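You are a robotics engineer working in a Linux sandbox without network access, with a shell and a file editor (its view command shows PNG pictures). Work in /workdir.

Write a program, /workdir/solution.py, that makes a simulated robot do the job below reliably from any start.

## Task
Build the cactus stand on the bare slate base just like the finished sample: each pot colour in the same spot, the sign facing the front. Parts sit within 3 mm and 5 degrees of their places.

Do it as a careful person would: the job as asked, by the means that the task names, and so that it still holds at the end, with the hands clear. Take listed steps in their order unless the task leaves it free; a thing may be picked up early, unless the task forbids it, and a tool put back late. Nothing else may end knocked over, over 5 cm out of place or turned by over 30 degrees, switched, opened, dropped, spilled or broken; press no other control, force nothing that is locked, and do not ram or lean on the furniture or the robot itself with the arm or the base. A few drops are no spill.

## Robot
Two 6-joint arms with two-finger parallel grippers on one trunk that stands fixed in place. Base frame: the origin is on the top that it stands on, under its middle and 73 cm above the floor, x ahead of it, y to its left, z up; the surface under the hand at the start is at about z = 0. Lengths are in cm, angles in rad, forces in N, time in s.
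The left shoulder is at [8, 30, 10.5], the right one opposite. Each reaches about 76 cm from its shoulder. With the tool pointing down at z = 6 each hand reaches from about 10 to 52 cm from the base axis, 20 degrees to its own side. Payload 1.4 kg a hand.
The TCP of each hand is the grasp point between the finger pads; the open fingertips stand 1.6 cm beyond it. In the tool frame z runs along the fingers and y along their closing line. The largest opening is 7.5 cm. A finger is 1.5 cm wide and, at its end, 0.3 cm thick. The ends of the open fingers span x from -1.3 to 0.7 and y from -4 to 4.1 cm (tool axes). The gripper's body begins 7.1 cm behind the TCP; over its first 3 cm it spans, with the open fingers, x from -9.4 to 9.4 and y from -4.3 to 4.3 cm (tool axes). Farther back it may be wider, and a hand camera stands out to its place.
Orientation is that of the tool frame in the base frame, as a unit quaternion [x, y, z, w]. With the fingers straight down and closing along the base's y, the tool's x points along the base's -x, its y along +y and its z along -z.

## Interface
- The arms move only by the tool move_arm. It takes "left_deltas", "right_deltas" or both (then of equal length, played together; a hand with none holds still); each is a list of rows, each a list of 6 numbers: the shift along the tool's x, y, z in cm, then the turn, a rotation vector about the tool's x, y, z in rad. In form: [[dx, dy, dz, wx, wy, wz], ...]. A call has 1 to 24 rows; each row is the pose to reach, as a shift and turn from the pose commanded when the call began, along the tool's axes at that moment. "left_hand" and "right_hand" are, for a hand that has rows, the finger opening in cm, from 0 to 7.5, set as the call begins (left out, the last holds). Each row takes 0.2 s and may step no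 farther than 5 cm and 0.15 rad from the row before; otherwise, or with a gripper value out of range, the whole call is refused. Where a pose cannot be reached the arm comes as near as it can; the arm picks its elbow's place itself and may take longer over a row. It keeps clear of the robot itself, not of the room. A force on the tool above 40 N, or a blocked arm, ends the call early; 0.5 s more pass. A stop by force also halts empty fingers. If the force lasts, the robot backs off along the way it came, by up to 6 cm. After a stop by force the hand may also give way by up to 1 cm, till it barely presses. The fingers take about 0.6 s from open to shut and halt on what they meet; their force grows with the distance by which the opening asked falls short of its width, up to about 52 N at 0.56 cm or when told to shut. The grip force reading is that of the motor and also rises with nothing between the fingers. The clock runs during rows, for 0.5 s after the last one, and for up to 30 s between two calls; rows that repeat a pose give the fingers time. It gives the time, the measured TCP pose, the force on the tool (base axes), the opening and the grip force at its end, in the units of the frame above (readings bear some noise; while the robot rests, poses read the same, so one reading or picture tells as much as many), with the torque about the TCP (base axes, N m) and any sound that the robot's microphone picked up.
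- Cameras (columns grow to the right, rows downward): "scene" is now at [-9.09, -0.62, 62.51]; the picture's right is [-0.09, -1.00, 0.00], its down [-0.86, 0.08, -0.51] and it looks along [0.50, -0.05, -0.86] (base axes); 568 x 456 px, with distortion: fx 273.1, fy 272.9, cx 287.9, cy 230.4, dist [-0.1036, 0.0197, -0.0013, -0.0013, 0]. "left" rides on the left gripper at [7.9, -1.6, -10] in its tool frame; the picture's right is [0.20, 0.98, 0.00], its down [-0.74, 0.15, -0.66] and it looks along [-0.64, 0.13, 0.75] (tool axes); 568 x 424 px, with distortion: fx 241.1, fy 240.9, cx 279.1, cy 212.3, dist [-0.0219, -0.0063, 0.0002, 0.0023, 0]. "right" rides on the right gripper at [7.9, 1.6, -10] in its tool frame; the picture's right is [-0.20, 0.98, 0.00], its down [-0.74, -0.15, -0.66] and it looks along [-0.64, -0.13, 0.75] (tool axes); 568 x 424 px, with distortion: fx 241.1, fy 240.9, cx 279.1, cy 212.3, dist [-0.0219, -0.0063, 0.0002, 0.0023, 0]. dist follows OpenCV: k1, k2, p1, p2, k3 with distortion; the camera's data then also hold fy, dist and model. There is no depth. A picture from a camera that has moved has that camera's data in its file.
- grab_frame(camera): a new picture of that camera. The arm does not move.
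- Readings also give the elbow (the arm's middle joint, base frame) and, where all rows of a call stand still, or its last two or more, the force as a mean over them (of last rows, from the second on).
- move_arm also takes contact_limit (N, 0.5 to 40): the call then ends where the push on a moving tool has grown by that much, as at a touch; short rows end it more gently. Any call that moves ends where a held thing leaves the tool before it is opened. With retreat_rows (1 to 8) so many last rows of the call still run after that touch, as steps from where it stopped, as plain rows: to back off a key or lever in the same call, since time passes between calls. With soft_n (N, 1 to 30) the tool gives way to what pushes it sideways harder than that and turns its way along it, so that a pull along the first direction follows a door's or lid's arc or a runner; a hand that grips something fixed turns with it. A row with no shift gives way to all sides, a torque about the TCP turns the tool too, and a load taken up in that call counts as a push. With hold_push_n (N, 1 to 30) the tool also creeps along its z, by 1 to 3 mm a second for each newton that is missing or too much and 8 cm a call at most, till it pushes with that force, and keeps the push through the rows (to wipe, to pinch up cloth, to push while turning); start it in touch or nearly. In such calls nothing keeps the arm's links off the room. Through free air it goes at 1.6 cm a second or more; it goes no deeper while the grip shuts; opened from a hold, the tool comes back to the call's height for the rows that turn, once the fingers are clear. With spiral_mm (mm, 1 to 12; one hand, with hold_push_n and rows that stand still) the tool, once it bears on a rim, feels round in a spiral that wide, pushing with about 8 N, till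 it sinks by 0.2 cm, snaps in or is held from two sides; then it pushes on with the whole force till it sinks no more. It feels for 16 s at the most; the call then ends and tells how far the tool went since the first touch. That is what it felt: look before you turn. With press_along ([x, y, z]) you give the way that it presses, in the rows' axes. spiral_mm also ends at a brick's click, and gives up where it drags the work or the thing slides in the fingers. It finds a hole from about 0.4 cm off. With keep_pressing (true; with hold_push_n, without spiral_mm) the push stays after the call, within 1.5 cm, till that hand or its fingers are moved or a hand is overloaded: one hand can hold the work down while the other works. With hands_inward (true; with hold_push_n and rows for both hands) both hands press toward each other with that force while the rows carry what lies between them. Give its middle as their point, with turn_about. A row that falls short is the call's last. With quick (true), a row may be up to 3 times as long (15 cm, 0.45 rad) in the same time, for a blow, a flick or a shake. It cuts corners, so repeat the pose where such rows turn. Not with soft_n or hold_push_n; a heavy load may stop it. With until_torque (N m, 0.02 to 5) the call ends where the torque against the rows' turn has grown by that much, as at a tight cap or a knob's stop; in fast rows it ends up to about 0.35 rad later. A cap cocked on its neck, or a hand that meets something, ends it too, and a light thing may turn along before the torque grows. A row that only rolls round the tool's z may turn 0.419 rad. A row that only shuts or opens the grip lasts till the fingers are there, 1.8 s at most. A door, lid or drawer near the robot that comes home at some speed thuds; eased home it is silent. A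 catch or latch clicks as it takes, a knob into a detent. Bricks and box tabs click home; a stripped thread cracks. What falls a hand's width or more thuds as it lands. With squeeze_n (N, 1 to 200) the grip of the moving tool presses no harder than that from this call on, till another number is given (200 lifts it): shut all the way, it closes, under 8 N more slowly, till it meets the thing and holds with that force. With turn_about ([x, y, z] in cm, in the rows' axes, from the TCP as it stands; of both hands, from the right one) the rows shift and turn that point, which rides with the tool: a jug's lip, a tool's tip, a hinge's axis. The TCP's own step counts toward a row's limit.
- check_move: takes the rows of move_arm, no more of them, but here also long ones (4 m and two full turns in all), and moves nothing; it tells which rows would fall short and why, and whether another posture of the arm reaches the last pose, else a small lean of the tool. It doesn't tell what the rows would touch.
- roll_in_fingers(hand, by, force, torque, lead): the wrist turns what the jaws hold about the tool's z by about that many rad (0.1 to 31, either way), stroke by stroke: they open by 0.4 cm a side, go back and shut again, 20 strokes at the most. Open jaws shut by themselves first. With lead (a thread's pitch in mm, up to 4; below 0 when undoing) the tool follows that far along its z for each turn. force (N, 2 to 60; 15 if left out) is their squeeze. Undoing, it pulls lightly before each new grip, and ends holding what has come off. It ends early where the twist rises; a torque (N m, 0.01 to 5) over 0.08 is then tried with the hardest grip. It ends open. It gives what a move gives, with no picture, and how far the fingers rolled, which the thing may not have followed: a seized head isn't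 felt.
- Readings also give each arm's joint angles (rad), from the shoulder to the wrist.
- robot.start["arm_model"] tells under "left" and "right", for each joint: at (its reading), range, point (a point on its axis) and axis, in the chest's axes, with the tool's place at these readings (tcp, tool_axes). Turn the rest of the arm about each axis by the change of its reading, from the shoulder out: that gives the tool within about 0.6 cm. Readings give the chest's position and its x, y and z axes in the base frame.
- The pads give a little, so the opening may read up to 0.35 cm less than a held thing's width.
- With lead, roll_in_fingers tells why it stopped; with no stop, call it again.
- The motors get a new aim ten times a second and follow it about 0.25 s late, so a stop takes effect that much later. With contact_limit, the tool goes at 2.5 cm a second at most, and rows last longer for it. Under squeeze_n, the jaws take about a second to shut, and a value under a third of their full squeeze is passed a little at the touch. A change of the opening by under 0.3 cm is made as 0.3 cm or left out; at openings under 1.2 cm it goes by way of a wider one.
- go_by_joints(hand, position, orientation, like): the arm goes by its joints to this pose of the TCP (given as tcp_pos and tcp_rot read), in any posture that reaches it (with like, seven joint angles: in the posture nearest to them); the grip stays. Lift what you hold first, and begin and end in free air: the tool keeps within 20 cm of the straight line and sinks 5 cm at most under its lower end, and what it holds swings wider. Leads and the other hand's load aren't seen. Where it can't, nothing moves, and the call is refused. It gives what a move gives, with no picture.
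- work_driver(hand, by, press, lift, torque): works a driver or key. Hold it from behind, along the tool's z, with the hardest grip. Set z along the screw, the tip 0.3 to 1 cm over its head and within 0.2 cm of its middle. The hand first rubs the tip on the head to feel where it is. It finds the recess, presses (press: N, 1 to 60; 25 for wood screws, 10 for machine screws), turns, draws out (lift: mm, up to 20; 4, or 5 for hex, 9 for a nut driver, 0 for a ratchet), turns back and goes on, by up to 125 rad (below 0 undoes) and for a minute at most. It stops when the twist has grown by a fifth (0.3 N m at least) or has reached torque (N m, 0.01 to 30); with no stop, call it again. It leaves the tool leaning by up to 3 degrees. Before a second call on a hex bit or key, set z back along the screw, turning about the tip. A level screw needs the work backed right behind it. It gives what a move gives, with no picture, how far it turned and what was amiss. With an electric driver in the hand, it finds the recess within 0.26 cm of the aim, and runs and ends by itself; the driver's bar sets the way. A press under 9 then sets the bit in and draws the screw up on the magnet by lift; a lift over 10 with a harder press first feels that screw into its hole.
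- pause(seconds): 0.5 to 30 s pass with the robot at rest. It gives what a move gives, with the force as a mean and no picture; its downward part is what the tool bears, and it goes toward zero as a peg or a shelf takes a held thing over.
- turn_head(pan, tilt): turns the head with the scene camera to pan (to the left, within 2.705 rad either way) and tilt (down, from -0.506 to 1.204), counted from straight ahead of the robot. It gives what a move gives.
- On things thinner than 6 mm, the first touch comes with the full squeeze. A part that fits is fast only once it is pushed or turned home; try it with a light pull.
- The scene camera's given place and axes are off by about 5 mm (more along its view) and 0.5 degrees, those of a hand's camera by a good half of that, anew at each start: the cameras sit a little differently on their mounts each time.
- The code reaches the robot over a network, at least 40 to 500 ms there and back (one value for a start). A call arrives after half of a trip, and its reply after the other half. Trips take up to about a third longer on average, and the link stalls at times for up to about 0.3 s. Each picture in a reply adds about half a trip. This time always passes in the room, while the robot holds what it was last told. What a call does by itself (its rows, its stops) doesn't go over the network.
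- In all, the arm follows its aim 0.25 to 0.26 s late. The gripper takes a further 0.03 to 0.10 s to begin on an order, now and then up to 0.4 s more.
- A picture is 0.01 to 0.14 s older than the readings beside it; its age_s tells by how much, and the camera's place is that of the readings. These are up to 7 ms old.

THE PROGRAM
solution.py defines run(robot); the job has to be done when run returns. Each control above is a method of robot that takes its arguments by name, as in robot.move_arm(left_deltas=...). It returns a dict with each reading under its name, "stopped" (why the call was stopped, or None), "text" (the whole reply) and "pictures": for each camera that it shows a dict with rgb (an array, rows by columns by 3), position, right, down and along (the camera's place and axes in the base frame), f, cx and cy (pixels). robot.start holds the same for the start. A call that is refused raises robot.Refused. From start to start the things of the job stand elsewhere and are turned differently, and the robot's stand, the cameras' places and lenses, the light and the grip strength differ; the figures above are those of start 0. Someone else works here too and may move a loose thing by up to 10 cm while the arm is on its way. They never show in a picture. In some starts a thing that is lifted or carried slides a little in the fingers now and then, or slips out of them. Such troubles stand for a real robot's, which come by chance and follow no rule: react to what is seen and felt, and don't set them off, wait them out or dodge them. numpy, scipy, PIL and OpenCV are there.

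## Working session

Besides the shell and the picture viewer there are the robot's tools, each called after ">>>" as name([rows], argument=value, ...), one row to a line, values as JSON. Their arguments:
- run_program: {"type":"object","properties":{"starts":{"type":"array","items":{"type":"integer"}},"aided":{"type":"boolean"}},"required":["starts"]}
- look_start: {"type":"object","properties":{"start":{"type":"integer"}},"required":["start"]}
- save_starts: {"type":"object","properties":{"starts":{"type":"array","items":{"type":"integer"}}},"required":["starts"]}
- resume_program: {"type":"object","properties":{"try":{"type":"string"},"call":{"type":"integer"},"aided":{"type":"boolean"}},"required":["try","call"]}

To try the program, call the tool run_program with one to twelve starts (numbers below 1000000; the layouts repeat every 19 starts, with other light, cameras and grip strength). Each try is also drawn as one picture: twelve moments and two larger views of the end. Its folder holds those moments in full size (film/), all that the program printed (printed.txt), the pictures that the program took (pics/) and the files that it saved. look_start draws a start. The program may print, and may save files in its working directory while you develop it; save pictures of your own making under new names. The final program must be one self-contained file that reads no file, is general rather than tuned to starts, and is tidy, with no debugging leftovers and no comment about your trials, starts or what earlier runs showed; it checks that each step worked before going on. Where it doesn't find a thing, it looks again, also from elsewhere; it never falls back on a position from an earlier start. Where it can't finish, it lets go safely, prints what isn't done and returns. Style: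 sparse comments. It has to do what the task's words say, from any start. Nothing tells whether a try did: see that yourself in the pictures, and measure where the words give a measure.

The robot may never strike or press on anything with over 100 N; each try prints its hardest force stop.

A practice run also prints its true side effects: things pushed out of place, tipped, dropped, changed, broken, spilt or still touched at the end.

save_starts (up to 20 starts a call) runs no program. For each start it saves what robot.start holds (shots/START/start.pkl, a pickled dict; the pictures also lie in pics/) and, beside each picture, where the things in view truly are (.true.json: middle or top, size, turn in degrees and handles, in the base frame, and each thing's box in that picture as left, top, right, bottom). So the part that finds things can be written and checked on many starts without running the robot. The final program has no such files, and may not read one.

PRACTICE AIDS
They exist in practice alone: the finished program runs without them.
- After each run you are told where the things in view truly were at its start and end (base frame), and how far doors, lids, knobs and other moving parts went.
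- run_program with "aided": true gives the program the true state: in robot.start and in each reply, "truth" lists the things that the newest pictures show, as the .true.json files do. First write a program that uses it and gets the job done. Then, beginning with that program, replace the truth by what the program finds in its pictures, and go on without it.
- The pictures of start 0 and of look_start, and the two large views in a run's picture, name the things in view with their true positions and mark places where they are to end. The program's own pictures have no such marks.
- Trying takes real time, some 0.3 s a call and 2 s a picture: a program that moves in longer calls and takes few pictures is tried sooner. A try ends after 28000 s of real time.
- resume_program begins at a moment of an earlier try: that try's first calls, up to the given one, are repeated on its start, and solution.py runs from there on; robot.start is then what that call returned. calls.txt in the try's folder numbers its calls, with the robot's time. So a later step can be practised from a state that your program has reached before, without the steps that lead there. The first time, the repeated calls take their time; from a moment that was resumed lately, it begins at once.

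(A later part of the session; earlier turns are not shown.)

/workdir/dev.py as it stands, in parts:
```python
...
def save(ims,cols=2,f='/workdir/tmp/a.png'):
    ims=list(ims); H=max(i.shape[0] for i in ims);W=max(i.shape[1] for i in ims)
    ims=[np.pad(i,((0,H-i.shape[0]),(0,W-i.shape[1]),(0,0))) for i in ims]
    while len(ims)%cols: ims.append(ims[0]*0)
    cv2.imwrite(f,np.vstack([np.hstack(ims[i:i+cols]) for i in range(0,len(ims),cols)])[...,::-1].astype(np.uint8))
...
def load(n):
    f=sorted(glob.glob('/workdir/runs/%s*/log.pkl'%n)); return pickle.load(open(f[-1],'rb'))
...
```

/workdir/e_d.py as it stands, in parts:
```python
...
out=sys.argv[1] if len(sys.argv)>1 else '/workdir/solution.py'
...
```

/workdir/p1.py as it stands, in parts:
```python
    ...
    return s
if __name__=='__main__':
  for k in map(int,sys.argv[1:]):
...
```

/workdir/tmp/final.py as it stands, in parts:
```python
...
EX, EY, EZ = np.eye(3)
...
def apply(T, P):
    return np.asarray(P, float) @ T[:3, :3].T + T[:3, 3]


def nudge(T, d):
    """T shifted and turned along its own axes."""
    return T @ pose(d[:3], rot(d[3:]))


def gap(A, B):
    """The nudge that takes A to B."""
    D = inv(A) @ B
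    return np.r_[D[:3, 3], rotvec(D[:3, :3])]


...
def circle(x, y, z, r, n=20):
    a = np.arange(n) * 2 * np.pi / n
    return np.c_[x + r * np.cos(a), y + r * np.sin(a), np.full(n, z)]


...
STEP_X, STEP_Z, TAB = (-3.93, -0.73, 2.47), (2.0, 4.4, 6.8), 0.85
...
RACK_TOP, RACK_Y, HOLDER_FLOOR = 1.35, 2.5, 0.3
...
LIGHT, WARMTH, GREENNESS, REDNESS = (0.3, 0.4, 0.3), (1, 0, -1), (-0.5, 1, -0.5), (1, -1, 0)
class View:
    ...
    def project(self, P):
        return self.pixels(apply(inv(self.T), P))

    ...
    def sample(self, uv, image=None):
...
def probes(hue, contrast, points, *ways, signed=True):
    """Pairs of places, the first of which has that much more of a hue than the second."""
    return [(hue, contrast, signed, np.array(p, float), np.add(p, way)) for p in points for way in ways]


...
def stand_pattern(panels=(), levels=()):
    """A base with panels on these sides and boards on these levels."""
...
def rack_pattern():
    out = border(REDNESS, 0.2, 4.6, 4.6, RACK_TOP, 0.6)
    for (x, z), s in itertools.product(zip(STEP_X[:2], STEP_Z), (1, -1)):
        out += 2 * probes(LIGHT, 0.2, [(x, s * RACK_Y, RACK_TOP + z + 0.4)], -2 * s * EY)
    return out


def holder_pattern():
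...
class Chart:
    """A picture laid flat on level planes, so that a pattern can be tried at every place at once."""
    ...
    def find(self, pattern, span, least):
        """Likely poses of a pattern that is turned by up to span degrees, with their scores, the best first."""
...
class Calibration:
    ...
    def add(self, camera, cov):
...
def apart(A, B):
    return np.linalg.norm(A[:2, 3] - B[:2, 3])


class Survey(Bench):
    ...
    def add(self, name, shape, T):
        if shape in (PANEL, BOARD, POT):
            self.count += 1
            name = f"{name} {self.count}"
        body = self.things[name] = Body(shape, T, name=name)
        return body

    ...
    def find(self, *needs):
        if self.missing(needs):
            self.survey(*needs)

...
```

```bash
cd /workdir && cat runs/038_start142/printed.txt | head -20; head -30 runs/038_start142/log.txt | cut -c1-220; echo ------; cat runs/038_start138/printed.txt | head; grep -n -B14 -A10 "fell short" runs/038_start138/log.txt | cut -c1-220; ls runs/038_start142 runs/038_start142/pics | head -40
```

```text
Trying again: the rack can't be found
The stand is built.
wall 1696 cpu 214 {'go_by_joints': (2, 1), 'check_move': (161, 154), 'move_arm': (322, 679), 'turn_head': (8, 14), 'grab_frame': (192, 289)}
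0 survey  things=[('holder', 40.8, -7.0, -1), ('sign', 40.8, -7.0, -1), ('base', 28.9, -7.4, 9), ('sample', 48.8, -31.8, 21), ('board 1', 12.5, 10.8, -21), ('board 2', 13.2, -14.5, 57), ('board 3', 23.0, 11.5, 27), ('pot
1 survey  things=[('holder', 40.8, -7.0, -1), ('sign', 40.8, -7.0, -1), ('base', 28.9, -7.4, 9), ('sample', 48.8, -31.8, 21), ('board 1', 12.5, 10.8, -21), ('board 2', 13.2, -14.5, 57), ('board 3', 23.0, 11.5, 27), ('pot
2 survey  things=[('holder', 40.8, -7.0, -1), ('sign', 40.8, -7.0, -1), ('base', 28.9, -7.4, 9), ('sample', 48.8, -31.8, 21), ('board 1', 12.5, 10.8, -21), ('board 2', 13.2, -14.5, 57), ('board 3', 23.0, 11.5, 27), ('pot
3 TROUBLE the rack can't be found 
4 survey  things=[('holder', 40.8, -7.0, -1), ('sign', 40.8, -7.0, -1), ('base', 28.9, -7.4, 9), ('sample', 48.8, -31.8, 21), ('board 1', 12.5, 10.8, -21), ('board 2', 13.2, -14.5, 57), ('board 3', 23.0, 11.5, 27), ('pot
5 survey  things=[('holder', 40.8, -7.0, -1), ('sign', 40.8, -7.0, -1), ('base', 28.9, -7.4, 9), ('sample', 48.8, -31.8, 21), ('board 1', 12.5, 10.8, -21), ('board 2', 13.2, -14.5, 57), ('board 3', 23.0, 11.5, 27), ('pot
6 survey  things=[('holder', 40.8, -7.0, -1), ('sign', 40.8, -7.0, -1), ('base', 28.9, -7.4, 9), ('sample', 48.8, -31.8, 21), ('panel 12', 43.9, 10.2, 2), ('panel 13', 44.1, 5.3, 2), ('rack', 44.0, 7.8, 2), ('board 2', 1
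7 calibrate l score=0.98
8 calibrate l score=0.99
9 calibrate l score=1.
10 calibrate l score=1.
11 calibrate l score=0.9
12 calibrate l score=0.93
13 calibrate l score=0.9
14 calibrate l score=0.93
15 stayed  score=0.95 d=[0.01,-0.,0.,-0.,-0.,-0.04]
16 calibrate r score=1.
17 calibrate r score=0.98
18 calibrate r score=0.82
19 calibrate r score=0.96
20 calibrate r score=1.
21 calibrate r score=0.93
22 calibrate r score=0.91
23 calibrate r score=0.87
24 stayed  score=0.94 d=[0.01,-0.01,0.,-0.,-0.,0.04]
25 sample r score=0.87 d=[-0.02,-0.59,-0.1,-0.01,-0.01,-0.03] tints=[[2.24,0.2,0.32],
[1.91,-0.03,-0.17],
[2.4,0.04,-0.06],
[1.97,0.61,0.68],
[2.11,-0.55,-0.43],
------
top left pot: the left arm stopped: it fell short
The stand is built.
wall 1706 cpu 204 {'go_by_joints': (3, 3), 'check_move': (178, 164), 'move_arm': (316, 680), 'turn_head': (5, 4), 'grab_frame': (187, 307)}
177-171 aligned r e=[0.02,-0.02,1.,-0.31,-0.31,-0.07] f=[-2.9,-1.3,-1.1]
178-172 tap r e=[-0.01,-0.04,0.48,-0.9,0.51,-0.24] f=[-1.4,-0.5,1.1]
179-173 load r score=0.83 loose=5. d=[0.01,-0.01,0.01,-0.04,0.17,-0.47] n=216. w=2.91
180-174 stand r score=0.68 d=[0.,-0.02,-0.05,-0.21,-0.34,-0.12] sd=[0.03,0.03,0.03] lean=[-0.49,-1.28]
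181-175 press r e=[-0.02,0.06,0.,-0.06,1.13,-0.] f=[0.1,0.2,5.8]
182-176 stand r score=0.74 d=[0.15,0.,0.09,0.36,0.48,-0.06] sd=[0.04,0.05,0.03] lean=[-0.67,-0.18]
183-177 placed board 4 r ok=1. score=0.87 d=[-0.01,-0.02,0.04,-0.28,-1.18,-0.11] n=249.
184-178 snapshot 335 pot_2_1 
185-179 plan ('pot', 2, 1) pot 7 l cost=2.38 lean=29. turn=0.
186-180 part pot 7 l score=0.81 d=[-0.2,0.01,-0.06,-0.,-0.,0.] n=124.
187-181 part pot 7 l score=0.79 d=[0.24,-0.13,0.11,-0.,0.,-0.] n=120.
188-182 settle l k=1. e=[-0.03,0.01,-0.08,-0.11,0.1,0.19]
189-183 part pot 7 l score=0.8 d=[-0.03,0.05,-0.09,-0.01,0.,0.] n=122.
190-184 STOP l text=None['left hand out of reach, approached as far as the arm can: row 1 (row 1: the arm would meet the other arm; short by 0.7 cm and 0.017 rad)'] lag=[0.,0.04,0.,-0.01,0.,-0.]
191:185 TROUBLE the left arm stopped: it fell short 
192-186 snapshot 352 trouble 
193-187 survey  things=[('rack', 45.1, 6.8, 0), ('holder', 41.9, -7.8, 0), ('sign', 41.9, -7.8, 0), ('base', 30.1, -11.4, 0), ('sample', 48.4, -27.8, -16), ('pot 7', 13.1, -20.9, -142), ('pot 8', 36.5, -22.3, 0), ('pot 9
194-188 plan ('pot', 2, 1) pot 7 r cost=2.83 lean=8. turn=-15.
195-189 part pot 7 r score=0.8 d=[0.38,0.08,0.1,0.,-0.,-0.] n=120.
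196-190 part pot 7 r score=0.72 d=[-0.13,-0.02,-0.04,0.,-0.,-0.] n=122.
197-191 settle r k=0. e=[-0.05,0.01,-0.11,0.04,0.12,0.03]
198-192 part pot 7 r score=0.74 d=[0.,-0.01,-0.01,0.,-0.,-0.] n=123.
199-193 settle r k=1. e=[0.03,0.01,0.01,0.79,-1.12,0.32]
200-194 grip r w=1.92 e=[0.05,0.03,0.01,0.79,-1.12,0.32] f=[0.,0.1,0.3]
201-195 load r score=0.81 loose=5. d=[0.1,0.01,0.06,0.24,-1.11,-0.] n=68. w=1.92
runs/038_start142:
calls.txt
film
film.png
log.pkl
log.txt
pics
printed.txt
snap_099_panel_1.pkl
snap_123_hover.pkl
snap_147_panel_-1.pkl
snap_172_hover.pkl
snap_210_board_0.pkl
snap_229_hover.pkl
snap_248_board_1.pkl
snap_273_hover.pkl
snap_295_board_2.pkl
snap_327_hover.pkl
snap_342_pot_2_1.pkl
snap_362_hover.pkl
snap_386_pot_2_-1.pkl
snap_409_hover.pkl
snap_438_pot_1_1.pkl
snap_457_hover.pkl
snap_481_pot_1_-1.pkl
snap_502_hover.pkl
snap_525_pot_0_1.pkl
snap_546_hover.pkl
snap_563_pot_0_-1.pkl
snap_584_hover.pkl
snap_612_sign.pkl
snap_632_hover.pkl
snap_680_end.pkl
solution.py
steps.pkl

runs/038_start142/pics:
000_left.json
000_left.png
000_right.json
```

```bash
cd /workdir && for d in runs/038_start*; do echo $d $(wc -l < $d/calls.txt) $(tail -1 $d/calls.txt | cut -c1-80); cat $d/printed.txt | cut -c1-150; done
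```

```text
runs/038_start134 745 745 951.4 s move_arm
The stand is built.
wall 1810 cpu 196 {'go_by_joints': (2, 1), 'check_move': (170, 169), 'move_arm': (378, 798), 'turn_head': (3, 2), 'grab_frame': (192, 335)}
runs/038_start137 673 673 933.7 s move_arm
middle left pot: the pot 9 isn't where it was
The stand is built.
wall 1760 cpu 195 {'go_by_joints': (2, 1), 'check_move': (166, 184), 'move_arm': (314, 710), 'turn_head': (4, 3), 'grab_frame': (187, 331)}
runs/038_start138 689 689 884.3 s move_arm
top left pot: the left arm stopped: it fell short
The stand is built.
wall 1706 cpu 204 {'go_by_joints': (3, 3), 'check_move': (178, 164), 'move_arm': (316, 680), 'turn_head': (5, 4), 'grab_frame': (187, 307)}
runs/038_start142 685 685 830.2 s move_arm
Trying again: the rack can't be found
The stand is built.
wall 1696 cpu 214 {'go_by_joints': (2, 1), 'check_move': (161, 154), 'move_arm': (322, 679), 'turn_head': (8, 14), 'grab_frame': (192, 289)}
runs/038_start143 697 697 929.7 s move_arm
The stand is built.
wall 1718 cpu 189 {'go_by_joints': (2, 1), 'check_move': (167, 162), 'move_arm': (336, 710), 'turn_head': (3, 2), 'grab_frame': (189, 333)}
runs/038_start145 714 714 944.8 s move_arm
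middle board: the board 4 isn't where it was
The stand is built.
wall 1813 cpu 219 {'go_by_joints': (2, 1), 'check_move': (169, 173), 'move_arm': (348, 733), 'turn_head': (4, 3), 'grab_frame': (191, 326)}
runs/038_start149 664 664 907.9 s move_arm
The stand is built.
wall 1718 cpu 192 {'go_by_joints': (2, 1), 'check_move': (161, 171), 'move_arm': (311, 690), 'turn_head': (3, 2), 'grab_frame': (187, 331)}
runs/038_start151 694 694 854.4 s move_arm
The stand is built.
wall 1639 cpu 178 {'go_by_joints': (2, 1), 'check_move': (163, 155), 'move_arm': (337, 689), 'turn_head': (3, 2), 'grab_frame': (189, 307)}
runs/038_start152 744 744 1020.4 s move_arm
The stand is built.
wall 2040 cpu 313 {'go_by_joints': (2, 1), 'check_move': (207, 238), 'move_arm': (336, 733), 'turn_head': (3, 2), 'grab_frame': (196, 332)}
runs/038_start157 782 782 1113.0 s move_arm
The stand is built.
wall 1924 cpu 198 {'go_by_joints': (2, 1), 'check_move': (173, 187), 'move_arm': (408, 876), 'turn_head': (3, 3), 'grab_frame': (196, 354)}
runs/038_start163 747 747 1140.9 s move_arm
The stand is built.
wall 2173 cpu 270 {'go_by_joints': (2, 2), 'check_move': (182, 239), 'move_arm': (357, 892), 'turn_head': (3, 2), 'grab_frame': (203, 382)}
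runs/038_start169 758 758 993.4 s move_arm
The stand is built.
wall 2079 cpu 294 {'go_by_joints': (2, 1), 'check_move': (181, 197), 'move_arm': (360, 794), 'turn_head': (7, 9), 'grab_frame': (208, 360)}
```

```bash
cd /workdir && cat dev.py; cat src/g_note.py; ls runs/038_start142/pics | wc -l;  ls runs/038_start142/pics | grep scene | head -30; ls -d runs/*/ | wc -l; df -h . | tail -1; nproc
```

```text
import pickle,glob,sys,os,time
for f in sorted(glob.glob('/workdir/src/[a-z]_*.py')): exec(compile(open(f).read(),f,'exec'))
np.set_printoptions(precision=3,suppress=True,linewidth=200)
def draw(view,bodies,others=(),sc=3,box=None,rot180=True,dots=True,gamma=0.8):
    im=cv2.resize((255*(view.rgb/255)**gamma).astype(np.uint8),None,fx=sc,fy=sc,interpolation=cv2.INTER_CUBIC)
    allb=list(bodies)+list(others); pts=[]
    for b in bodies:
        e=outline(view,b,allb)
        if not len(e['P']): continue
        d,st=edge_offsets(*edge_strength(view,b,e,2),1.5); pts.append(e['uv'])
        for uv,dd,s in zip(e['uv'],d,st):
            c=(0,255,0) if (abs(dd)<0.9 and s>2.5) else (255,0,0)
            if dots: cv2.circle(im,tuple(np.round(((uv+.5)*sc-.5)*8).astype(int)),8,c,-1,cv2.LINE_AA,3)
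    if box=='auto' and pts:
        p=np.vstack(pts); lo=np.maximum(p.min(0)-12,0); hi=p.max(0)+12; im=im[int(lo[1]*sc):int(hi[1]*sc),int(lo[0]*sc):int(hi[0]*sc)]
    if rot180: im=im[::-1,::-1]
    if box is not None and box!='auto': im=im[int(box[1]*sc):int(box[3]*sc),int(box[0]*sc):int(box[2]*sc)]
    return np.ascontiguousarray(im)
def save(ims,cols=2,f='/workdir/tmp/a.png'):
    ims=list(ims); H=max(i.shape[0] for i in ims);W=max(i.shape[1] for i in ims)
    ims=[np.pad(i,((0,H-i.shape[0]),(0,W-i.shape[1]),(0,0))) for i in ims]
    while len(ims)%cols: ims.append(ims[0]*0)
    cv2.imwrite(f,np.vstack([np.hstack(ims[i:i+cols]) for i in range(0,len(ims),cols)])[...,::-1].astype(np.uint8))
def rectify(v,T,w,h,s,ex=(0,-1,0),ey=(-1,0,0)):
    u,vv=np.meshgrid((np.arange(int(w*s))+.5)/s-w/2,(np.arange(int(h*s))+.5)/s-h/2)
    P=apply(T,u[...,None]*np.array(ex)+vv[...,None]*np.array(ey)); m=v.project(P).astype(np.float32)
    return np.clip(cv2.remap(v.rgb,m,None,cv2.INTER_CUBIC),0,255).astype(np.uint8)
from scipy.optimize import least_squares
def refit(build,par,obs,names=None,iters=3,reach=3,fixed=(),prior=None,verbose=True):
    """build(par,item)->shape ; obs: list of dict(view,body,others,key(pose group),dof mask,item)"""
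    keys=[k for k in par if k not in fixed]
    groups=list(dict.fromkeys(o['key'] for o in obs)); mask={o['key']:np.array(o.get('dof',[1]*6),bool) for o in obs}
    for it in range(iters):
        data=[]
        for o in obs:
            b=o['body']; b.shape=build(par,o.get('item')); v=o['view']
            e=outline(v,b,[b]+list(o.get('others',())))
            if not len(e['P']): continue
            d,st=edge_offsets(*edge_strength(v,b,e,reach),0.6*reach+.3); ok=st>3
            w=(st**2/(st**2+64)*np.minimum(e['size']/3,1.5)*np.where(e['kind']==CREASE,.5,1))**.5
            data.append((o,e['ids'][ok],(e['uv']+d[:,None]*e['n'])[ok],e['n'][ok],w[ok],b.in_camera(v)))
        def res(x):
            p=dict(par); p.update(zip(keys,x)); cache={}; out=[]
            for o,ids,tg,n,w,C in data:
                k=o.get('item')
                if k not in cache:
                    sh=build(p,k,False); cache[k]=np.array([l[0] for l in sh.lines]),np.array([l[1] for l in sh.lines])
                A,B=cache[k]; i=ids[:,0].astype(int); P=A[i]+ids[:,1:]*(B[i]-A[i])
                g=len(keys)+6*groups.index(o['key'])
                out.append(((o['view'].pixels(apply(nudge(C,x[g:g+6]*mask[o['key']]),P))-tg)*n).sum(1)*w)
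            out.append((x[:len(keys)]-[par[k] for k in keys])*3); out.append(x[len(keys):]*0.1)
            return np.concatenate(out)
        x0=np.r_[[par[k] for k in keys],np.zeros(6*len(groups))]
        r=least_squares(res,x0,loss='cauchy',f_scale=0.5,max_nfev=12)
        par.update(zip(keys,r.x)); done=set()
        for o in obs:
            g=len(keys)+6*groups.index(o['key'])
            if id(o['body']) not in done: o['body'].T=nudge(o['body'].T,r.x[g:g+6]*mask[o['key']]); done.add(id(o['body']))
            o['body'].shape=build(par,o.get('item'))
    sd=np.sqrt(np.diag(np.linalg.inv(r.jac.T@r.jac)))*0.5
    if verbose: print('n',len(r.fun),'mad',np.median(np.abs(r.fun)).round(3),' '.join(f'{k}={par[k]:.3f}({s:.3f})' for k,s in zip(keys,sd)))
    return par
def tcp_of(r,h): return pose(r[h+'_tcp_pos'],Rotation.from_quat(r[h+'_tcp_rot']).as_matrix())
def mount(h):
    s=1 if h=='right' else -1
    return pose([7.9,1.64*s,-10.05],Rotation.from_matrix(np.array([[-.203*s,.979,0],[-.7395,-.153*s,-.656],[-.642,-.133*s,.755]]).T).as_matrix())
def view_of(rec):
    v=View.__new__(View); v.rgb=rec['rgb'].astype(np.float32); v.h,v.w=v.rgb.shape[:2]; v.f,v.c,v.dist,v.told,T=rec['cam']; v.T=T.copy(); return v
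def load(n):
    f=sorted(glob.glob('/workdir/runs/%s*/log.pkl'%n)); return pickle.load(open(f[-1],'rb'))
def up(rec,s=1):
    im=rec['rgb'][::-1,::-1] if rec['arm'] else rec['rgb']
    return cv2.resize(np.ascontiguousarray(im),None,fx=s,fy=s,interpolation=cv2.INTER_AREA if s<1 else cv2.INTER_CUBIC)
def shape_of(n):
    for k,s in (('base',BASE),('panel',PANEL),('board',BOARD),('sign',SIGN)):
        if n.startswith(k): return s
    return POT
def scene_of(rec):
    v=view_of(rec); G=Body(gripper_shape(1 if rec['arm']=='right' else -1,round(rec['width'],2)),inv(rec['mount']),rides=True)
    bs=[Body(shape_of(n),T.copy(),rides=r,name=n) for n,T,r,_,_ in rec['bodies']]
    if rec.get('load') and not any(b.rides for b in bs): bs.append(Body(shape_of(rec['load'][0]),rec['load'][1].copy(),rides=True,name=rec['load'][0]))
    return v,bs,G
def show(L,idx,sc=2,cols=2,box='auto',dots=True):
    ims=[]
    for i in idx:
        v,bs,G=scene_of(L[i]); im=draw(v,bs,[G],sc=sc,box=box,dots=dots); cv2.putText(im,str(i),(5,20),0,.7,(255,255,0),2); ims.append(im)
    save(ims,cols)
def show(L,idx,sc=2,cols=2,box='auto',dots=True):
    ims=[]
    for i in idx:
        v,bs,G=scene_of(L[i]); im=draw(v,bs,[G],sc=sc,box=box,dots=dots); cv2.putText(im,str(i),(5,20),0,.7,(255,255,0),2); ims.append(im)
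    H=max(i.shape[0] for i in ims); rows=[np.hstack([np.pad(m,((0,H-m.shape[0]),(0,4),(0,0))) for m in ims[k:k+cols]]) for k in range(0,len(ims),cols)]
    W=max(r.shape[1] for r in rows); im=np.vstack([np.pad(r,((0,0),(0,W-r.shape[1]),(0,0))) for r in rows]); s=min(1,1700/W,1400/im.shape[0])
    cv2.imwrite('/workdir/tmp/a.png',cv2.resize(im,None,fx=s,fy=s,interpolation=cv2.INTER_AREA)[...,::-1])
def unsnap(f):
    class U(pickle.Unpickler):
        def persistent_load(self,k): return None if k=='robot' else globals()[k]
    return U(open(sorted(glob.glob('/workdir/runs/'+f))[-1],'rb')).load()[1:]


#DEBUG>
import pickle, time
np.set_printoptions(precision=2, suppress=True, linewidth=200)
LOG = []; STEPS = []; OUT = open('log.txt', 'w')
def note(tag, arm=None, view=None, bodies=(), **kw):
    rec = dict(tag=tag, kw=kw, arm=arm and arm.name)
    if arm is not None:
        rec.update(q=arm.q.copy(), aim=arm.aim.copy(), tool=arm.tool, mount=arm.mount.copy(), width=arm.width, play=arm.play.copy(), errors=arm.errors.copy(), force=arm.force, torque=arm.torque, motor=arm.motor.copy())
    if view is not None:
        rec.update(rgb=view.rgb.astype(np.uint8), cam=(view.f, view.c, view.dist, view.told, view.T.copy()),
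                   bodies=[(b.name, b.T.copy(), b.rides, b.seen, b.shown) for b in bodies], load=arm and arm.load and (arm.load.name, arm.load.T.copy()))
    LOG.append(rec)
    def f(v):
        try: return np.array2string(np.asarray(v, float).round(2), separator=',').replace(' ', '')
        except Exception: return str(v)
    print(len(LOG) - 1, tag, arm.name[0] if arm else '', *[f'{k}={f(v)}' for k, v in kw.items()], file=OUT, flush=True)
def dump():
    pickle.dump(LOG, open('log.pkl', 'wb')); pickle.dump(STEPS, open('steps.pkl', 'wb'))
#<DEBUG
390
000_scene.json
000_scene.png
009_scene.json
009_scene.png
011_scene.json
011_scene.png
013_scene.json
013_scene.png
015_scene.json
015_scene.png
017_scene.json
017_scene.png
019_scene.json
019_scene.png
057_scene.json
057_scene.png
094_scene.json
094_scene.png
96
/dev/vda        252G   18G   64G  22% /
2
```

```bash
cd /workdir && python -c "
import cv2,numpy as np
ims=[cv2.imread(f'runs/038_start142/pics/{k:03d}_scene.png') for k in (9,11,13,19)]
cv2.imwrite('tmp/a.png',cv2.resize(np.vstack([np.hstack(ims[:2]),np.hstack(ims[2:])]),None,fx=1.4,fy=1.4,interpolation=cv2.INTER_CUBIC))
"; cat runs/038_start142/pics/009_scene.json; head -20 runs/038_start142/calls.txt
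```

```text
{"position": [-8.59, -1.1, 63.27], "right": [-0.148, -0.989, 0.0], "down": [-0.8032, 0.1202, -0.5834], "along": [0.577, -0.0863, -0.8122], "f": 310.7, "cx": 287.9, "cy": 230.4, "fy": 310.4, "dist": [-0.1036, 0.0197, -0.0013, -0.0013, 0], "model": "radial", "age_s": 0.09}1 0.8 s go_by_joints
2 0.9 s check_move
3 4.2 s move_arm
4 5.0 s go_by_joints
5 5.1 s check_move
6 8.5 s move_arm
7 9.7 s turn_head
8 9.7 s grab_frame
9 13.9 s turn_head
10 14.0 s grab_frame
11 17.6 s turn_head
12 17.7 s grab_frame
13 20.8 s turn_head
14 20.8 s grab_frame
15 24.0 s turn_head
16 24.0 s grab_frame
17 27.5 s turn_head
18 27.6 s grab_frame
19 31.1 s check_move
20 35.7 s move_arm
```

View /workdir/tmp/a.png

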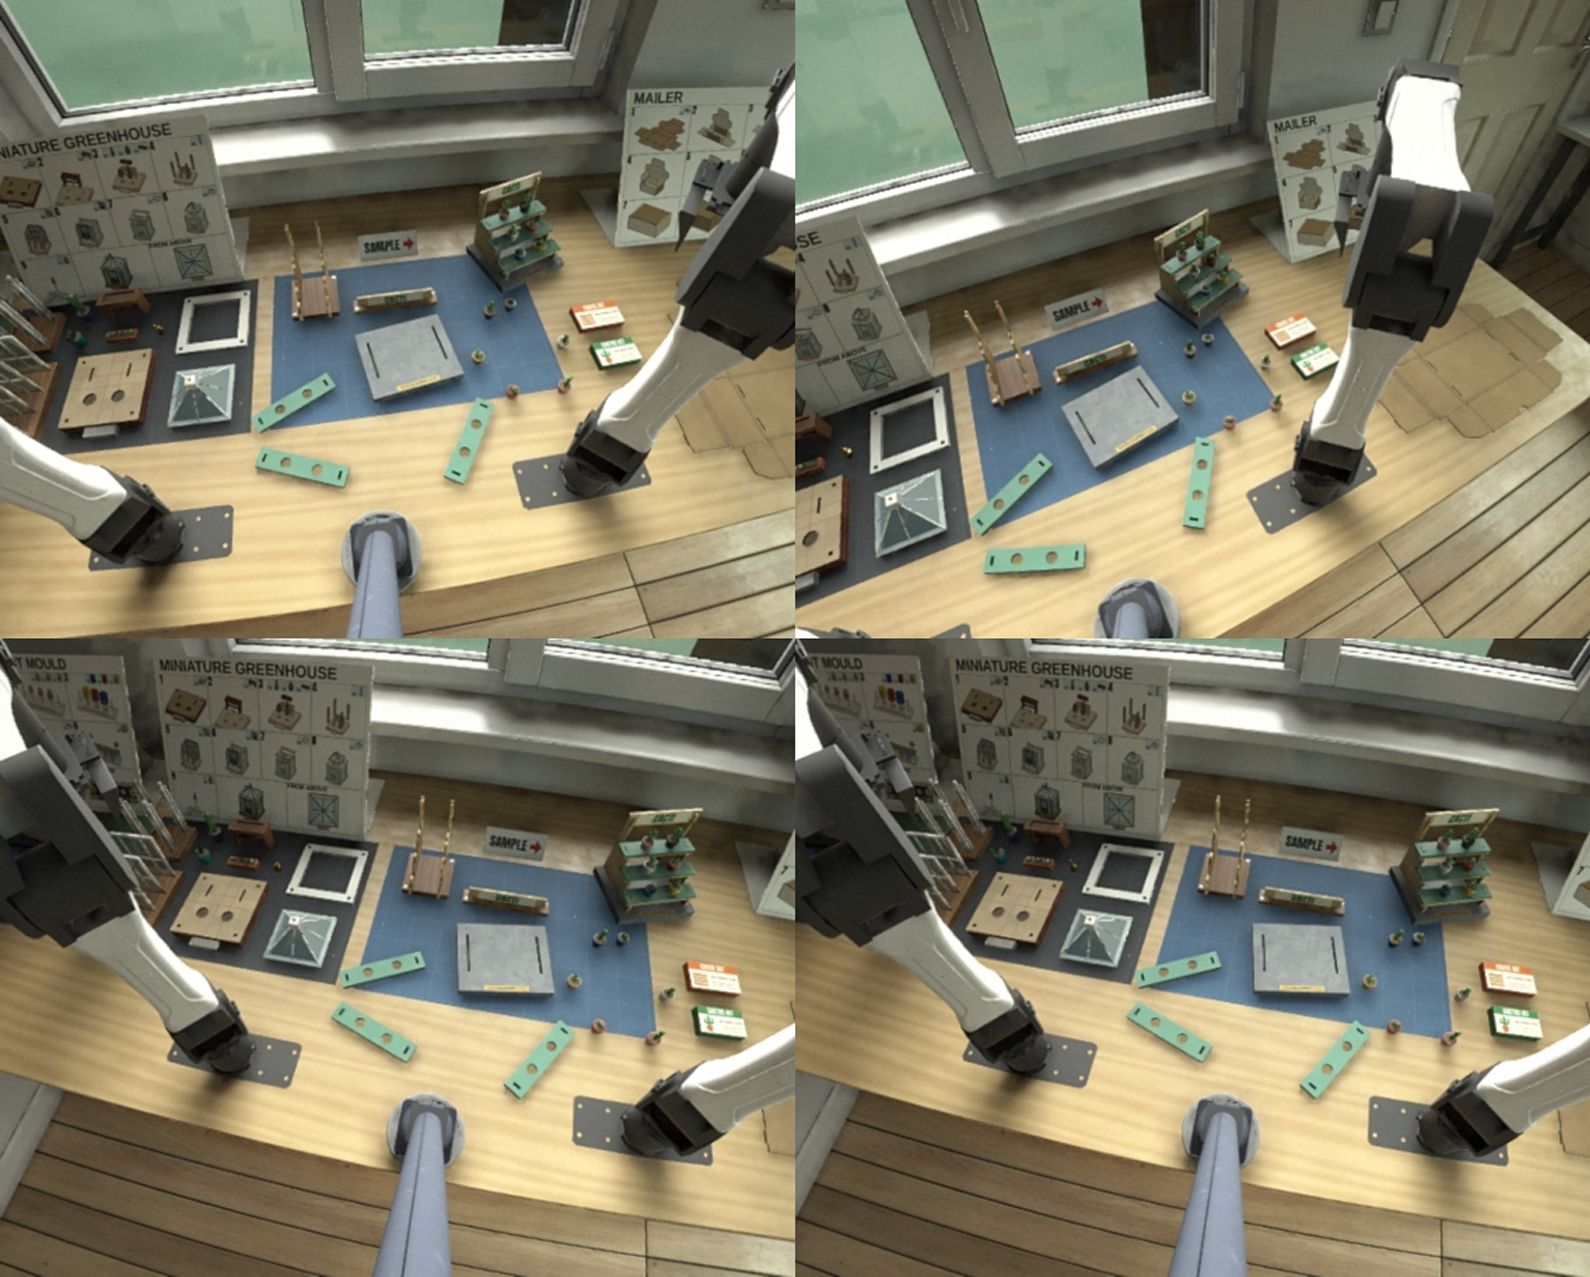

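```bash
cd /workdir && cat > t40.py <<'EOF'
from dev import *
import json
def pic(f):
    d=json.load(open(f[:-4]+'.json')); d['rgb']=cv2.imread(f)[...,::-1]; return d
if __name__=='__main__':
  seen=set()
  for d in sorted(glob.glob('runs/0[23]*_start*'),reverse=True):
    s=int(d.split('start')[-1].split('_')[0]) if d.split('start')[-1].split('_')[0].isdigit() else None
    fs=sorted(glob.glob(d+'/pics/*_scene.png'))
    if s in seen or len(fs)<2 or int(os.path.basename(fs[1])[:3])>14: continue
    seen.add(s)
    ch=Chart(View(pic(fs[1]))); out=[]
    for name,p,span in (('rack',rack_pattern(),40),('hold',holder_pattern(),40),('base',stand_pattern(),60),('samp',stand_pattern((1,-1),(0,1,2)),60)):
        f=ch.find(p,span,0.1)
        g=[x for x in f if apart(x[1],f[0][1])>4]
        out.append(f"{name} {f[0][0]:.2f}@{f[0][1][0,3]:.0f},{f[0][1][1,3]:.0f}/{g[0][0]:.2f}")
    print(s,s%19,fs[1],*out,flush=True)
EOF
time python t40.py | sed 's/runs\/\([0-9]*\)_start[0-9]*\/pics\/\([0-9]*\)_scene.png/\1/'
```

```text
169 17 038 rack 0.70@44,-2/0.52 hold 0.84@41,-17/0.48 base 0.84@28,-20/0.58 samp 0.64@47,-33/0.46
163 11 038 rack 0.71@47,8/0.59 hold 0.82@44,-7/0.46 base 0.82@33,-10/0.57 samp 0.74@48,-36/0.43
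157 5 038 rack 0.59@45,7/0.50 hold 0.84@43,-8/0.46 base 0.83@30,-11/0.57 samp 0.68@49,-28/0.43
152 0 038 rack 0.76@44,7/0.49 hold 0.82@42,-8/0.41 base 0.78@26,-11/0.58 samp 0.60@55,-28/0.43
151 18 038 rack 0.66@45,8/0.50 hold 0.83@42,-7/0.43 base 0.83@30,-9/0.54 samp 0.65@47,-26/0.39
149 16 038 rack 0.79@44,2/0.56 hold 0.84@41,-12/0.48 base 0.86@29,-16/0.58 samp 0.62@52,-32/0.45
145 12 038 rack 0.69@45,7/0.54 hold 0.85@42,-8/0.45 base 0.84@31,-10/0.56 samp 0.65@49,-30/0.39
143 10 038 rack 0.76@44,7/0.48 hold 0.82@41,-8/0.43 base 0.85@30,-8/0.58 samp 0.51@50,-33/0.39
142 9 038 rack 0.48@53,-30/0.47 hold 0.82@41,-7/0.41 base 0.81@29,-8/0.54 samp 0.56@49,-32/0.38
138 5 038 rack 0.67@45,6/0.50 hold 0.81@42,-8/0.42 base 0.83@30,-12/0.55 samp 0.56@48,-28/0.42
137 4 038 rack 0.77@45,12/0.50 hold 0.85@42,-3/0.47 base 0.84@29,-6/0.56 samp 0.66@48,-31/0.42
134 1 038 rack 0.70@46,7/0.49 hold 0.85@42,-8/0.47 base 0.81@28,-11/0.53 samp 0.50@56,-28/0.38
150 17 037 rack 0.69@45,-3/0.53 hold 0.84@42,-17/0.45 base 0.85@28,-20/0.57 samp 0.60@47,-33/0.44
148 15 037 rack 0.64@44,7/0.48 hold 0.82@42,-7/0.44 base 0.79@32,-9/0.54 samp 0.64@50,-35/0.37
147 14 037 rack 0.65@45,7/0.50 hold 0.83@42,-7/0.45 base 0.83@27,-10/0.56 samp 0.60@53,-33/0.45
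146 13 037 rack 0.79@45,1/0.54 hold 0.83@42,-13/0.46 base 0.85@30,-15/0.56 samp 0.56@51,-34/0.39
144 11 037 rack 0.72@43,6/0.51 hold 0.78@41,-8/0.43 base 0.78@31,-11/0.54 samp 0.64@46,-36/0.42
141 8 037 rack 0.71@44,12/0.47 hold 0.79@41,-3/0.45 base 0.83@30,-6/0.56 samp 0.57@52,-22/0.36
140 7 037 rack 0.84@44,7/0.50 hold 0.85@41,-7/0.47 base 0.86@30,-9/0.56 samp 0.60@48,-35/0.47
139 6 037 rack 0.63@44,8/0.52 hold 0.81@42,-7/0.43 base 0.81@31,-8/0.56 samp 0.69@46,-34/0.37
136 3 037 rack 0.79@44,7/0.49 hold 0.83@41,-8/0.49 base 0.76@29,-10/0.51 samp 0.45@58,-23/0.37
135 2 037 rack 0.65@44,7/0.46 hold 0.81@42,-8/0.40 base 0.77@32,-10/0.51 samp 0.55@57,-28/0.35
133 0 037 rack 0.74@45,7/0.47 hold 0.81@42,-7/0.40 base 0.78@26,-10/0.57 samp 0.51@55,-28/0.42
128 14 032 rack 0.71@45,7/0.51 hold 0.84@42,-8/0.44 base 0.83@28,-10/0.58 samp 0.58@53,-33/0.46
125 11 032 rack 0.60@44,8/0.53 hold 0.81@41,-6/0.46 base 0.80@31,-10/0.54 samp 0.65@46,-35/0.43
113 18 032 rack 0.68@45,7/0.52 hold 0.81@42,-7/0.44 base 0.85@30,-9/0.56 samp 0.56@46,-26/0.40
112 17 032 rack 0.68@45,-3/0.53 hold 0.83@42,-18/0.46 base 0.84@28,-21/0.56 samp 0.60@48,-34/0.43
104 9 031 rack 0.77@44,7/0.50 hold 0.85@41,-7/0.50 base 0.86@29,-8/0.56 samp 0.59@49,-32/0.41
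102 7 031 rack 0.52@45,7/0.50 hold 0.77@42,-8/0.41 base 0.78@31,-10/0.55 samp 0.65@49,-37/0.42
101 6 031 rack 0.74@43,8/0.51 hold 0.81@41,-7/0.43 base 0.80@31,-8/0.56 samp 0.65@46,-34/0.40
96 1 030 rack 0.81@45,7/0.54 hold 0.79@42,-7/0.51 base 0.82@28,-10/0.58 samp 0.53@56,-26/0.40
111 16 030 rack 0.79@43,2/0.53 hold 0.84@40,-12/0.47 base 0.85@28,-16/0.58 samp 0.51@51,-32/0.44
110 15 030 rack 0.64@44,7/0.49 hold 0.82@41,-8/0.45 base 0.78@31,-9/0.55 samp 0.63@49,-36/0.37
107 12 030 rack 0.69@44,7/0.51 hold 0.83@42,-7/0.49 base 0.84@31,-10/0.58 samp 0.58@49,-30/0.38
105 10 030 rack 0.68@45,6/0.45 hold 0.83@42,-9/0.43 base 0.79@30,-10/0.55 samp 0.61@51,-34/0.37
99 4 029 rack 0.71@44,13/0.49 hold 0.82@42,-2/0.46 base 0.86@29,-5/0.57 samp 0.65@47,-30/0.41
98 3 029 rack 0.76@45,8/0.50 hold 0.82@42,-7/0.50 base 0.83@30,-9/0.56 samp 0.50@59,-22/0.39
103 8 029 rack 0.66@44,12/0.51 hold 0.86@42,-2/0.48 base 0.85@30,-6/0.56 samp 0.62@52,-22/0.36
100 5 029 rack 0.73@44,6/0.47 hold 0.79@41,-8/0.40 base 0.83@30,-12/0.57 samp 0.62@48,-28/0.43
97 2 028 rack 0.68@45,8/0.49 hold 0.80@42,-6/0.45 base 0.79@32,-8/0.53 samp 0.51@57,-26/0.37
95 0 028 rack 0.70@44,7/0.49 hold 0.85@42,-8/0.45 base 0.80@26,-11/0.57 samp 0.65@55,-28/0.41
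109 14 028 rack 0.70@44,7/0.49 hold 0.83@42,-7/0.44 base 0.81@28,-10/0.55 samp 0.51@53,-32/0.45
108 13 028 rack 0.69@44,2/0.52 hold 0.83@42,-12/0.43 base 0.83@30,-14/0.56 samp 0.65@51,-34/0.38
106 11 028 rack 0.73@43,6/0.54 hold 0.85@41,-8/0.46 base 0.85@31,-12/0.55 samp 0.71@46,-37/0.43
30 11 025 rack 0.73@44,8/0.52 hold 0.81@42,-7/0.46 base 0.81@31,-10/0.56 samp 0.72@46,-36/0.42
25 6 025 rack 0.68@43,7/0.48 hold 0.81@41,-7/0.45 base 0.79@31,-8/0.57 samp 0.70@46,-34/0.37
21 2 025 rack 0.71@43,8/0.49 hold 0.81@41,-7/0.45 base 0.81@31,-9/0.57 samp 0.61@56,-26/0.38
19 0 025 rack 0.67@44,7/0.52 hold 0.86@42,-8/0.43 base 0.84@26,-11/0.59 samp 0.66@55,-28/0.41
28 9 024 rack 0.77@44,8/0.53 hold 0.85@42,-7/0.43 base 0.87@30,-8/0.56 samp 0.55@50,-32/0.42
27 8 024 rack 0.74@44,12/0.49 hold 0.85@42,-2/0.43 base 0.83@30,-6/0.56 samp 0.52@52,-22/0.35
26 7 024 rack 0.77@45,7/0.50 hold 0.82@42,-7/0.47 base 0.85@31,-9/0.57 samp 0.54@49,-35/0.48
24 5 024 rack 0.65@44,8/0.46 hold 0.83@42,-7/0.44 base 0.80@30,-10/0.57 samp 0.65@48,-26/0.40
23 4 024 rack 0.72@44,12/0.49 hold 0.83@42,-4/0.45 base 0.83@29,-7/0.56 samp 0.67@48,-32/0.40
22 3 024 rack 0.69@45,8/0.50 hold 0.84@42,-7/0.45 base 0.83@30,-9/0.56 samp 0.58@58,-22/0.38
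20 1 024 rack 0.65@43,7/0.51 hold 0.86@41,-8/0.50 base 0.81@28,-10/0.58 samp 0.53@55,-27/0.38
real	1m36.849s
user	1m26.431s
sys	0m2.848s
```

```bash
cd /workdir && cat > t41.py <<'EOF'
from t40 import *
def scenes():
    seen=set()
    for d in sorted(glob.glob('runs/0[234]*_start*'),reverse=True):
        s=d.split('start')[-1]
        fs=sorted(glob.glob(d+'/pics/*_scene.png'))
        if not s.isdigit() or s in seen or len(fs)<2 or int(os.path.basename(fs[1])[:3])>14: continue
        seen.add(s); yield int(s),fs[1:]
if __name__=='__main__':
  ims=[]
  for s,fs in scenes():
    if s not in (142,157,102,125,140,163,136,139): continue
    v=View(pic(fs[0])); ch=Chart(v); H=ch.find(holder_pattern(),40,.6)[0][1]
    f=[x for x in ch.find(rack_pattern(),40,0.1) if apart(x[1],nudge(H,[2.7,14.7,0,0,0,0]))<3]
    sc,T=f[0]; print(s,round(sc,2),gap(H,T))
    vals=[]
    for hue,c,sg,p,q in rack_pattern():
        a,b=v.sample(v.project(apply(T,[p,q])),ch.log)@np.array(hue); vals.append(np.tanh((a-b)/c))
    print(np.round(vals,1))
    u=v.project(T[:3,3]).astype(int); im=v.rgb[u[1]-65:u[1]+30,u[0]-40:u[0]+40]
    im=cv2.resize(im,None,fx=5,fy=5,interpolation=cv2.INTER_CUBIC).clip(0,255).astype(np.uint8)
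    for hue,c,sg,p,q in rack_pattern():
        for w,col in zip(v.project(apply(T,[p,q])),((255,0,0),(0,255,0))):
            cv2.circle(im,tuple(((w-u+[40,65]+.5)*5).astype(int)),1,col,-1)
    ims.append(im)
  save(ims,4)
EOF
python t41.py
```

```text
163 0.71 [ 3.242 14.809  0.     0.     0.     0.   ]
[0.7 0.9 0.9 0.8 0.8 0.9 0.9 1.  1.  0.4 0.1 0.3 0.5 0.9 0.9 0.9 0.9 0.8 0.9 0.9 0.9 0.9 0.8 0.8 0.  0. ]
157 0.59 [ 1.992 14.787  0.     0.     0.     0.   ]
[ 0.4  0.1  0.1  0.1  0.5  0.9  0.9  0.9  0.9  0.8  0.8  0.9  0.6  0.7  0.9  0.9  0.9  0.9  0.8  0.8  0.5  0.5 -0.3 -0.3  0.9  0.9]
142 0.47 [ 1.988 15.037  0.     0.     0.     0.   ]
[0.5 0.2 0.3 0.2 0.  0.5 0.6 0.7 0.7 0.8 0.9 0.9 0.2 0.8 0.8 0.9 0.9 0.9 0.5 0.5 0.1 0.1 0.5 0.5 0.1 0.1]
140 0.84 [ 2.751 14.3    0.     0.     0.     0.052]
[0.8 0.9 0.8 0.7 0.9 1.  0.9 0.9 0.9 0.8 0.9 0.9 0.9 0.8 0.9 0.9 0.9 0.9 0.9 0.9 0.9 0.9 0.7 0.7 1.  1. ]
139 0.63 [ 2.742 14.8    0.     0.     0.     0.052]
[ 0.7  0.8  0.8  0.6  0.8  0.8  0.8  0.7  0.6  0.5  0.5  0.7  0.7  0.9  0.9  0.9  0.9  0.8  0.6  0.6  0.7  0.7  0.6  0.6 -0.  -0. ]
136 0.79 [ 2.746 14.55   0.     0.     0.     0.   ]
[0.7 0.6 0.6 0.4 0.9 0.9 0.9 0.9 0.9 0.9 0.9 0.9 0.9 1.  0.9 0.9 0.9 0.9 0.9 0.9 0.8 0.8 0.8 0.8 0.7 0.7]
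125 0.6 [ 3.504 14.386  0.     0.     0.     0.   ]
[ 0.6  0.8  0.8  0.6  0.7  0.8  0.7  0.7  0.7  0.6  0.5  0.8  0.7  0.8  0.9  0.9  0.9  0.8  0.8  0.8  0.3  0.3  0.6  0.6 -0.3 -0.3]
102 0.52 [ 3.238 15.059  0.     0.     0.     0.   ]
[ 0.6  0.7  0.7  0.3  0.7  0.8  0.8  0.8  0.8  0.5  0.4  0.4  0.4  0.8  0.9  0.9  0.9  0.8  0.8  0.8  0.2  0.2 -0.1 -0.1 -0.1 -0.1]
```

View /workdir/tmp/a.png

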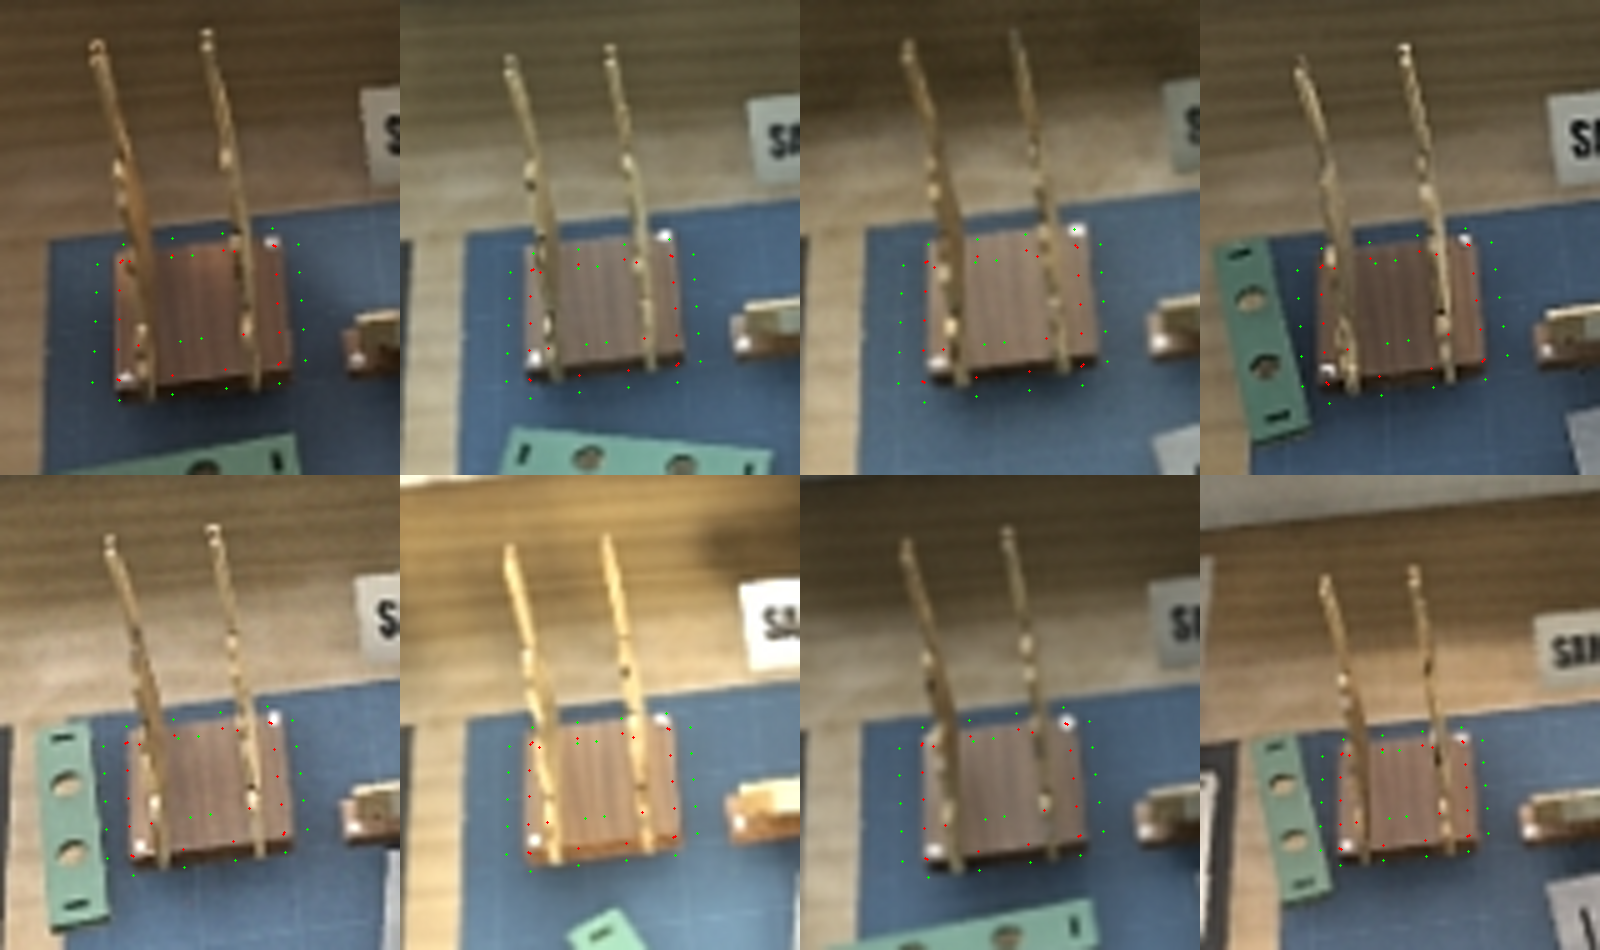

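```bash
cd /workdir && cat > t42.py <<'EOF'
from t41 import *
YEL=(0,1,-1)
def sides():
    out=[]
    for s in (1,-1):
        out+=probes(REDNESS,0.2,[(u,s*3.9,RACK_TOP) for u in (-3,-1,1,3)],1.4*s*EY)
    out+=probes(REDNESS,0.2,[(3.8,v,RACK_TOP) for v in (-1.2,0,1.2)],1.4*EX)
    out+=probes(REDNESS,0.2,[(-3.8,v,RACK_TOP) for v in (-1.2,0,1.2,3.7,-3.7)],(-1.8,0,-RACK_TOP))
    return out
def pan(hue,c):
    out=[]
    for (x,z),s in itertools.product(zip(STEP_X[:2],STEP_Z),(1,-1)):
        out+=probes(hue,c,[(x,s*RACK_Y,RACK_TOP+z+0.4),(x-1.5,s*RACK_Y,RACK_TOP+z-0.8)],-2*s*EY)
    return out
def posts(hue,c):
    return probes(hue,c,[(4.3,s*RACK_Y,RACK_TOP+z) for s in (1,-1) for z in (9.5,12)],1.2*EY,-1.2*EY)
def even():
    return []
V={'old':rack_pattern(),'a':sides()+pan(YEL,.12),'b':sides()+pan(YEL,.12)+posts(LIGHT,.15),'c':sides()+pan(YEL,.12)+pan(LIGHT,.15),'d':sides()+pan((0.15,1,-.8),.15)}
R={k:[] for k in V}
for s,fs in scenes():
  for f in fs[:3]:
    if int(os.path.basename(f)[:3])>14: break
    v=View(pic(f)); ch=Chart(v); H=ch.find(holder_pattern(),12,.6)
    if not H: print('no holder',s,f); continue
    H=H[0][1]; E=nudge(H,[2.7,14.7,0,0,0,0])
    for k,p in V.items():
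        F=ch.find(p,40,0.1); t=[x for x in F if apart(x[1],E)<2.5]; g=[x for x in F if apart(x[1],E)>=2.5]
        R[k].append((s,t[0][0] if t else 0,g[0][0],*(gap(H,t[0][1])[[0,1,5]] if t else (0,0,0))))
for k,r in R.items():
    r=np.array(r); print(k,len(r),'true',np.percentile(r[:,1],[0,5,50]),'false',np.percentile(r[:,2],[50,95,100]),'margin',np.percentile(r[:,1]-r[:,2],[0,5,50]),r[:,3:].mean(0),r[:,3:].std(0))
EOF
time python t42.py
```

```text
old 65 true [0.473 0.54  0.699] false [0.5   0.544 0.586] margin [-0.002  0.035  0.197] [ 2.777 14.576 -0.003] [0.484 0.234 0.027]
a 65 true [0.753 0.77  0.801] false [0.479 0.518 0.539] margin [0.268 0.281 0.325] [ 3.134 14.395  0.03 ] [0.378 0.178 0.042]
b 65 true [0.565 0.573 0.802] false [0.447 0.489 0.514] margin [0.119 0.165 0.345] [ 3.369 14.326  0.004] [0.4   0.235 0.06 ]
c 65 true [0.569 0.626 0.702] false [0.553 0.581 0.61 ] margin [0.019 0.092 0.167] [ 3.469 14.51   0.007] [0.296 0.233 0.034]
d 65 true [0.725 0.761 0.809] false [0.488 0.544 0.56 ] margin [0.217 0.248 0.318] [ 3.234 14.476  0.012] [0.186 0.188 0.03 ]
real	1m22.786s
user	1m19.252s
sys	0m2.809s
```

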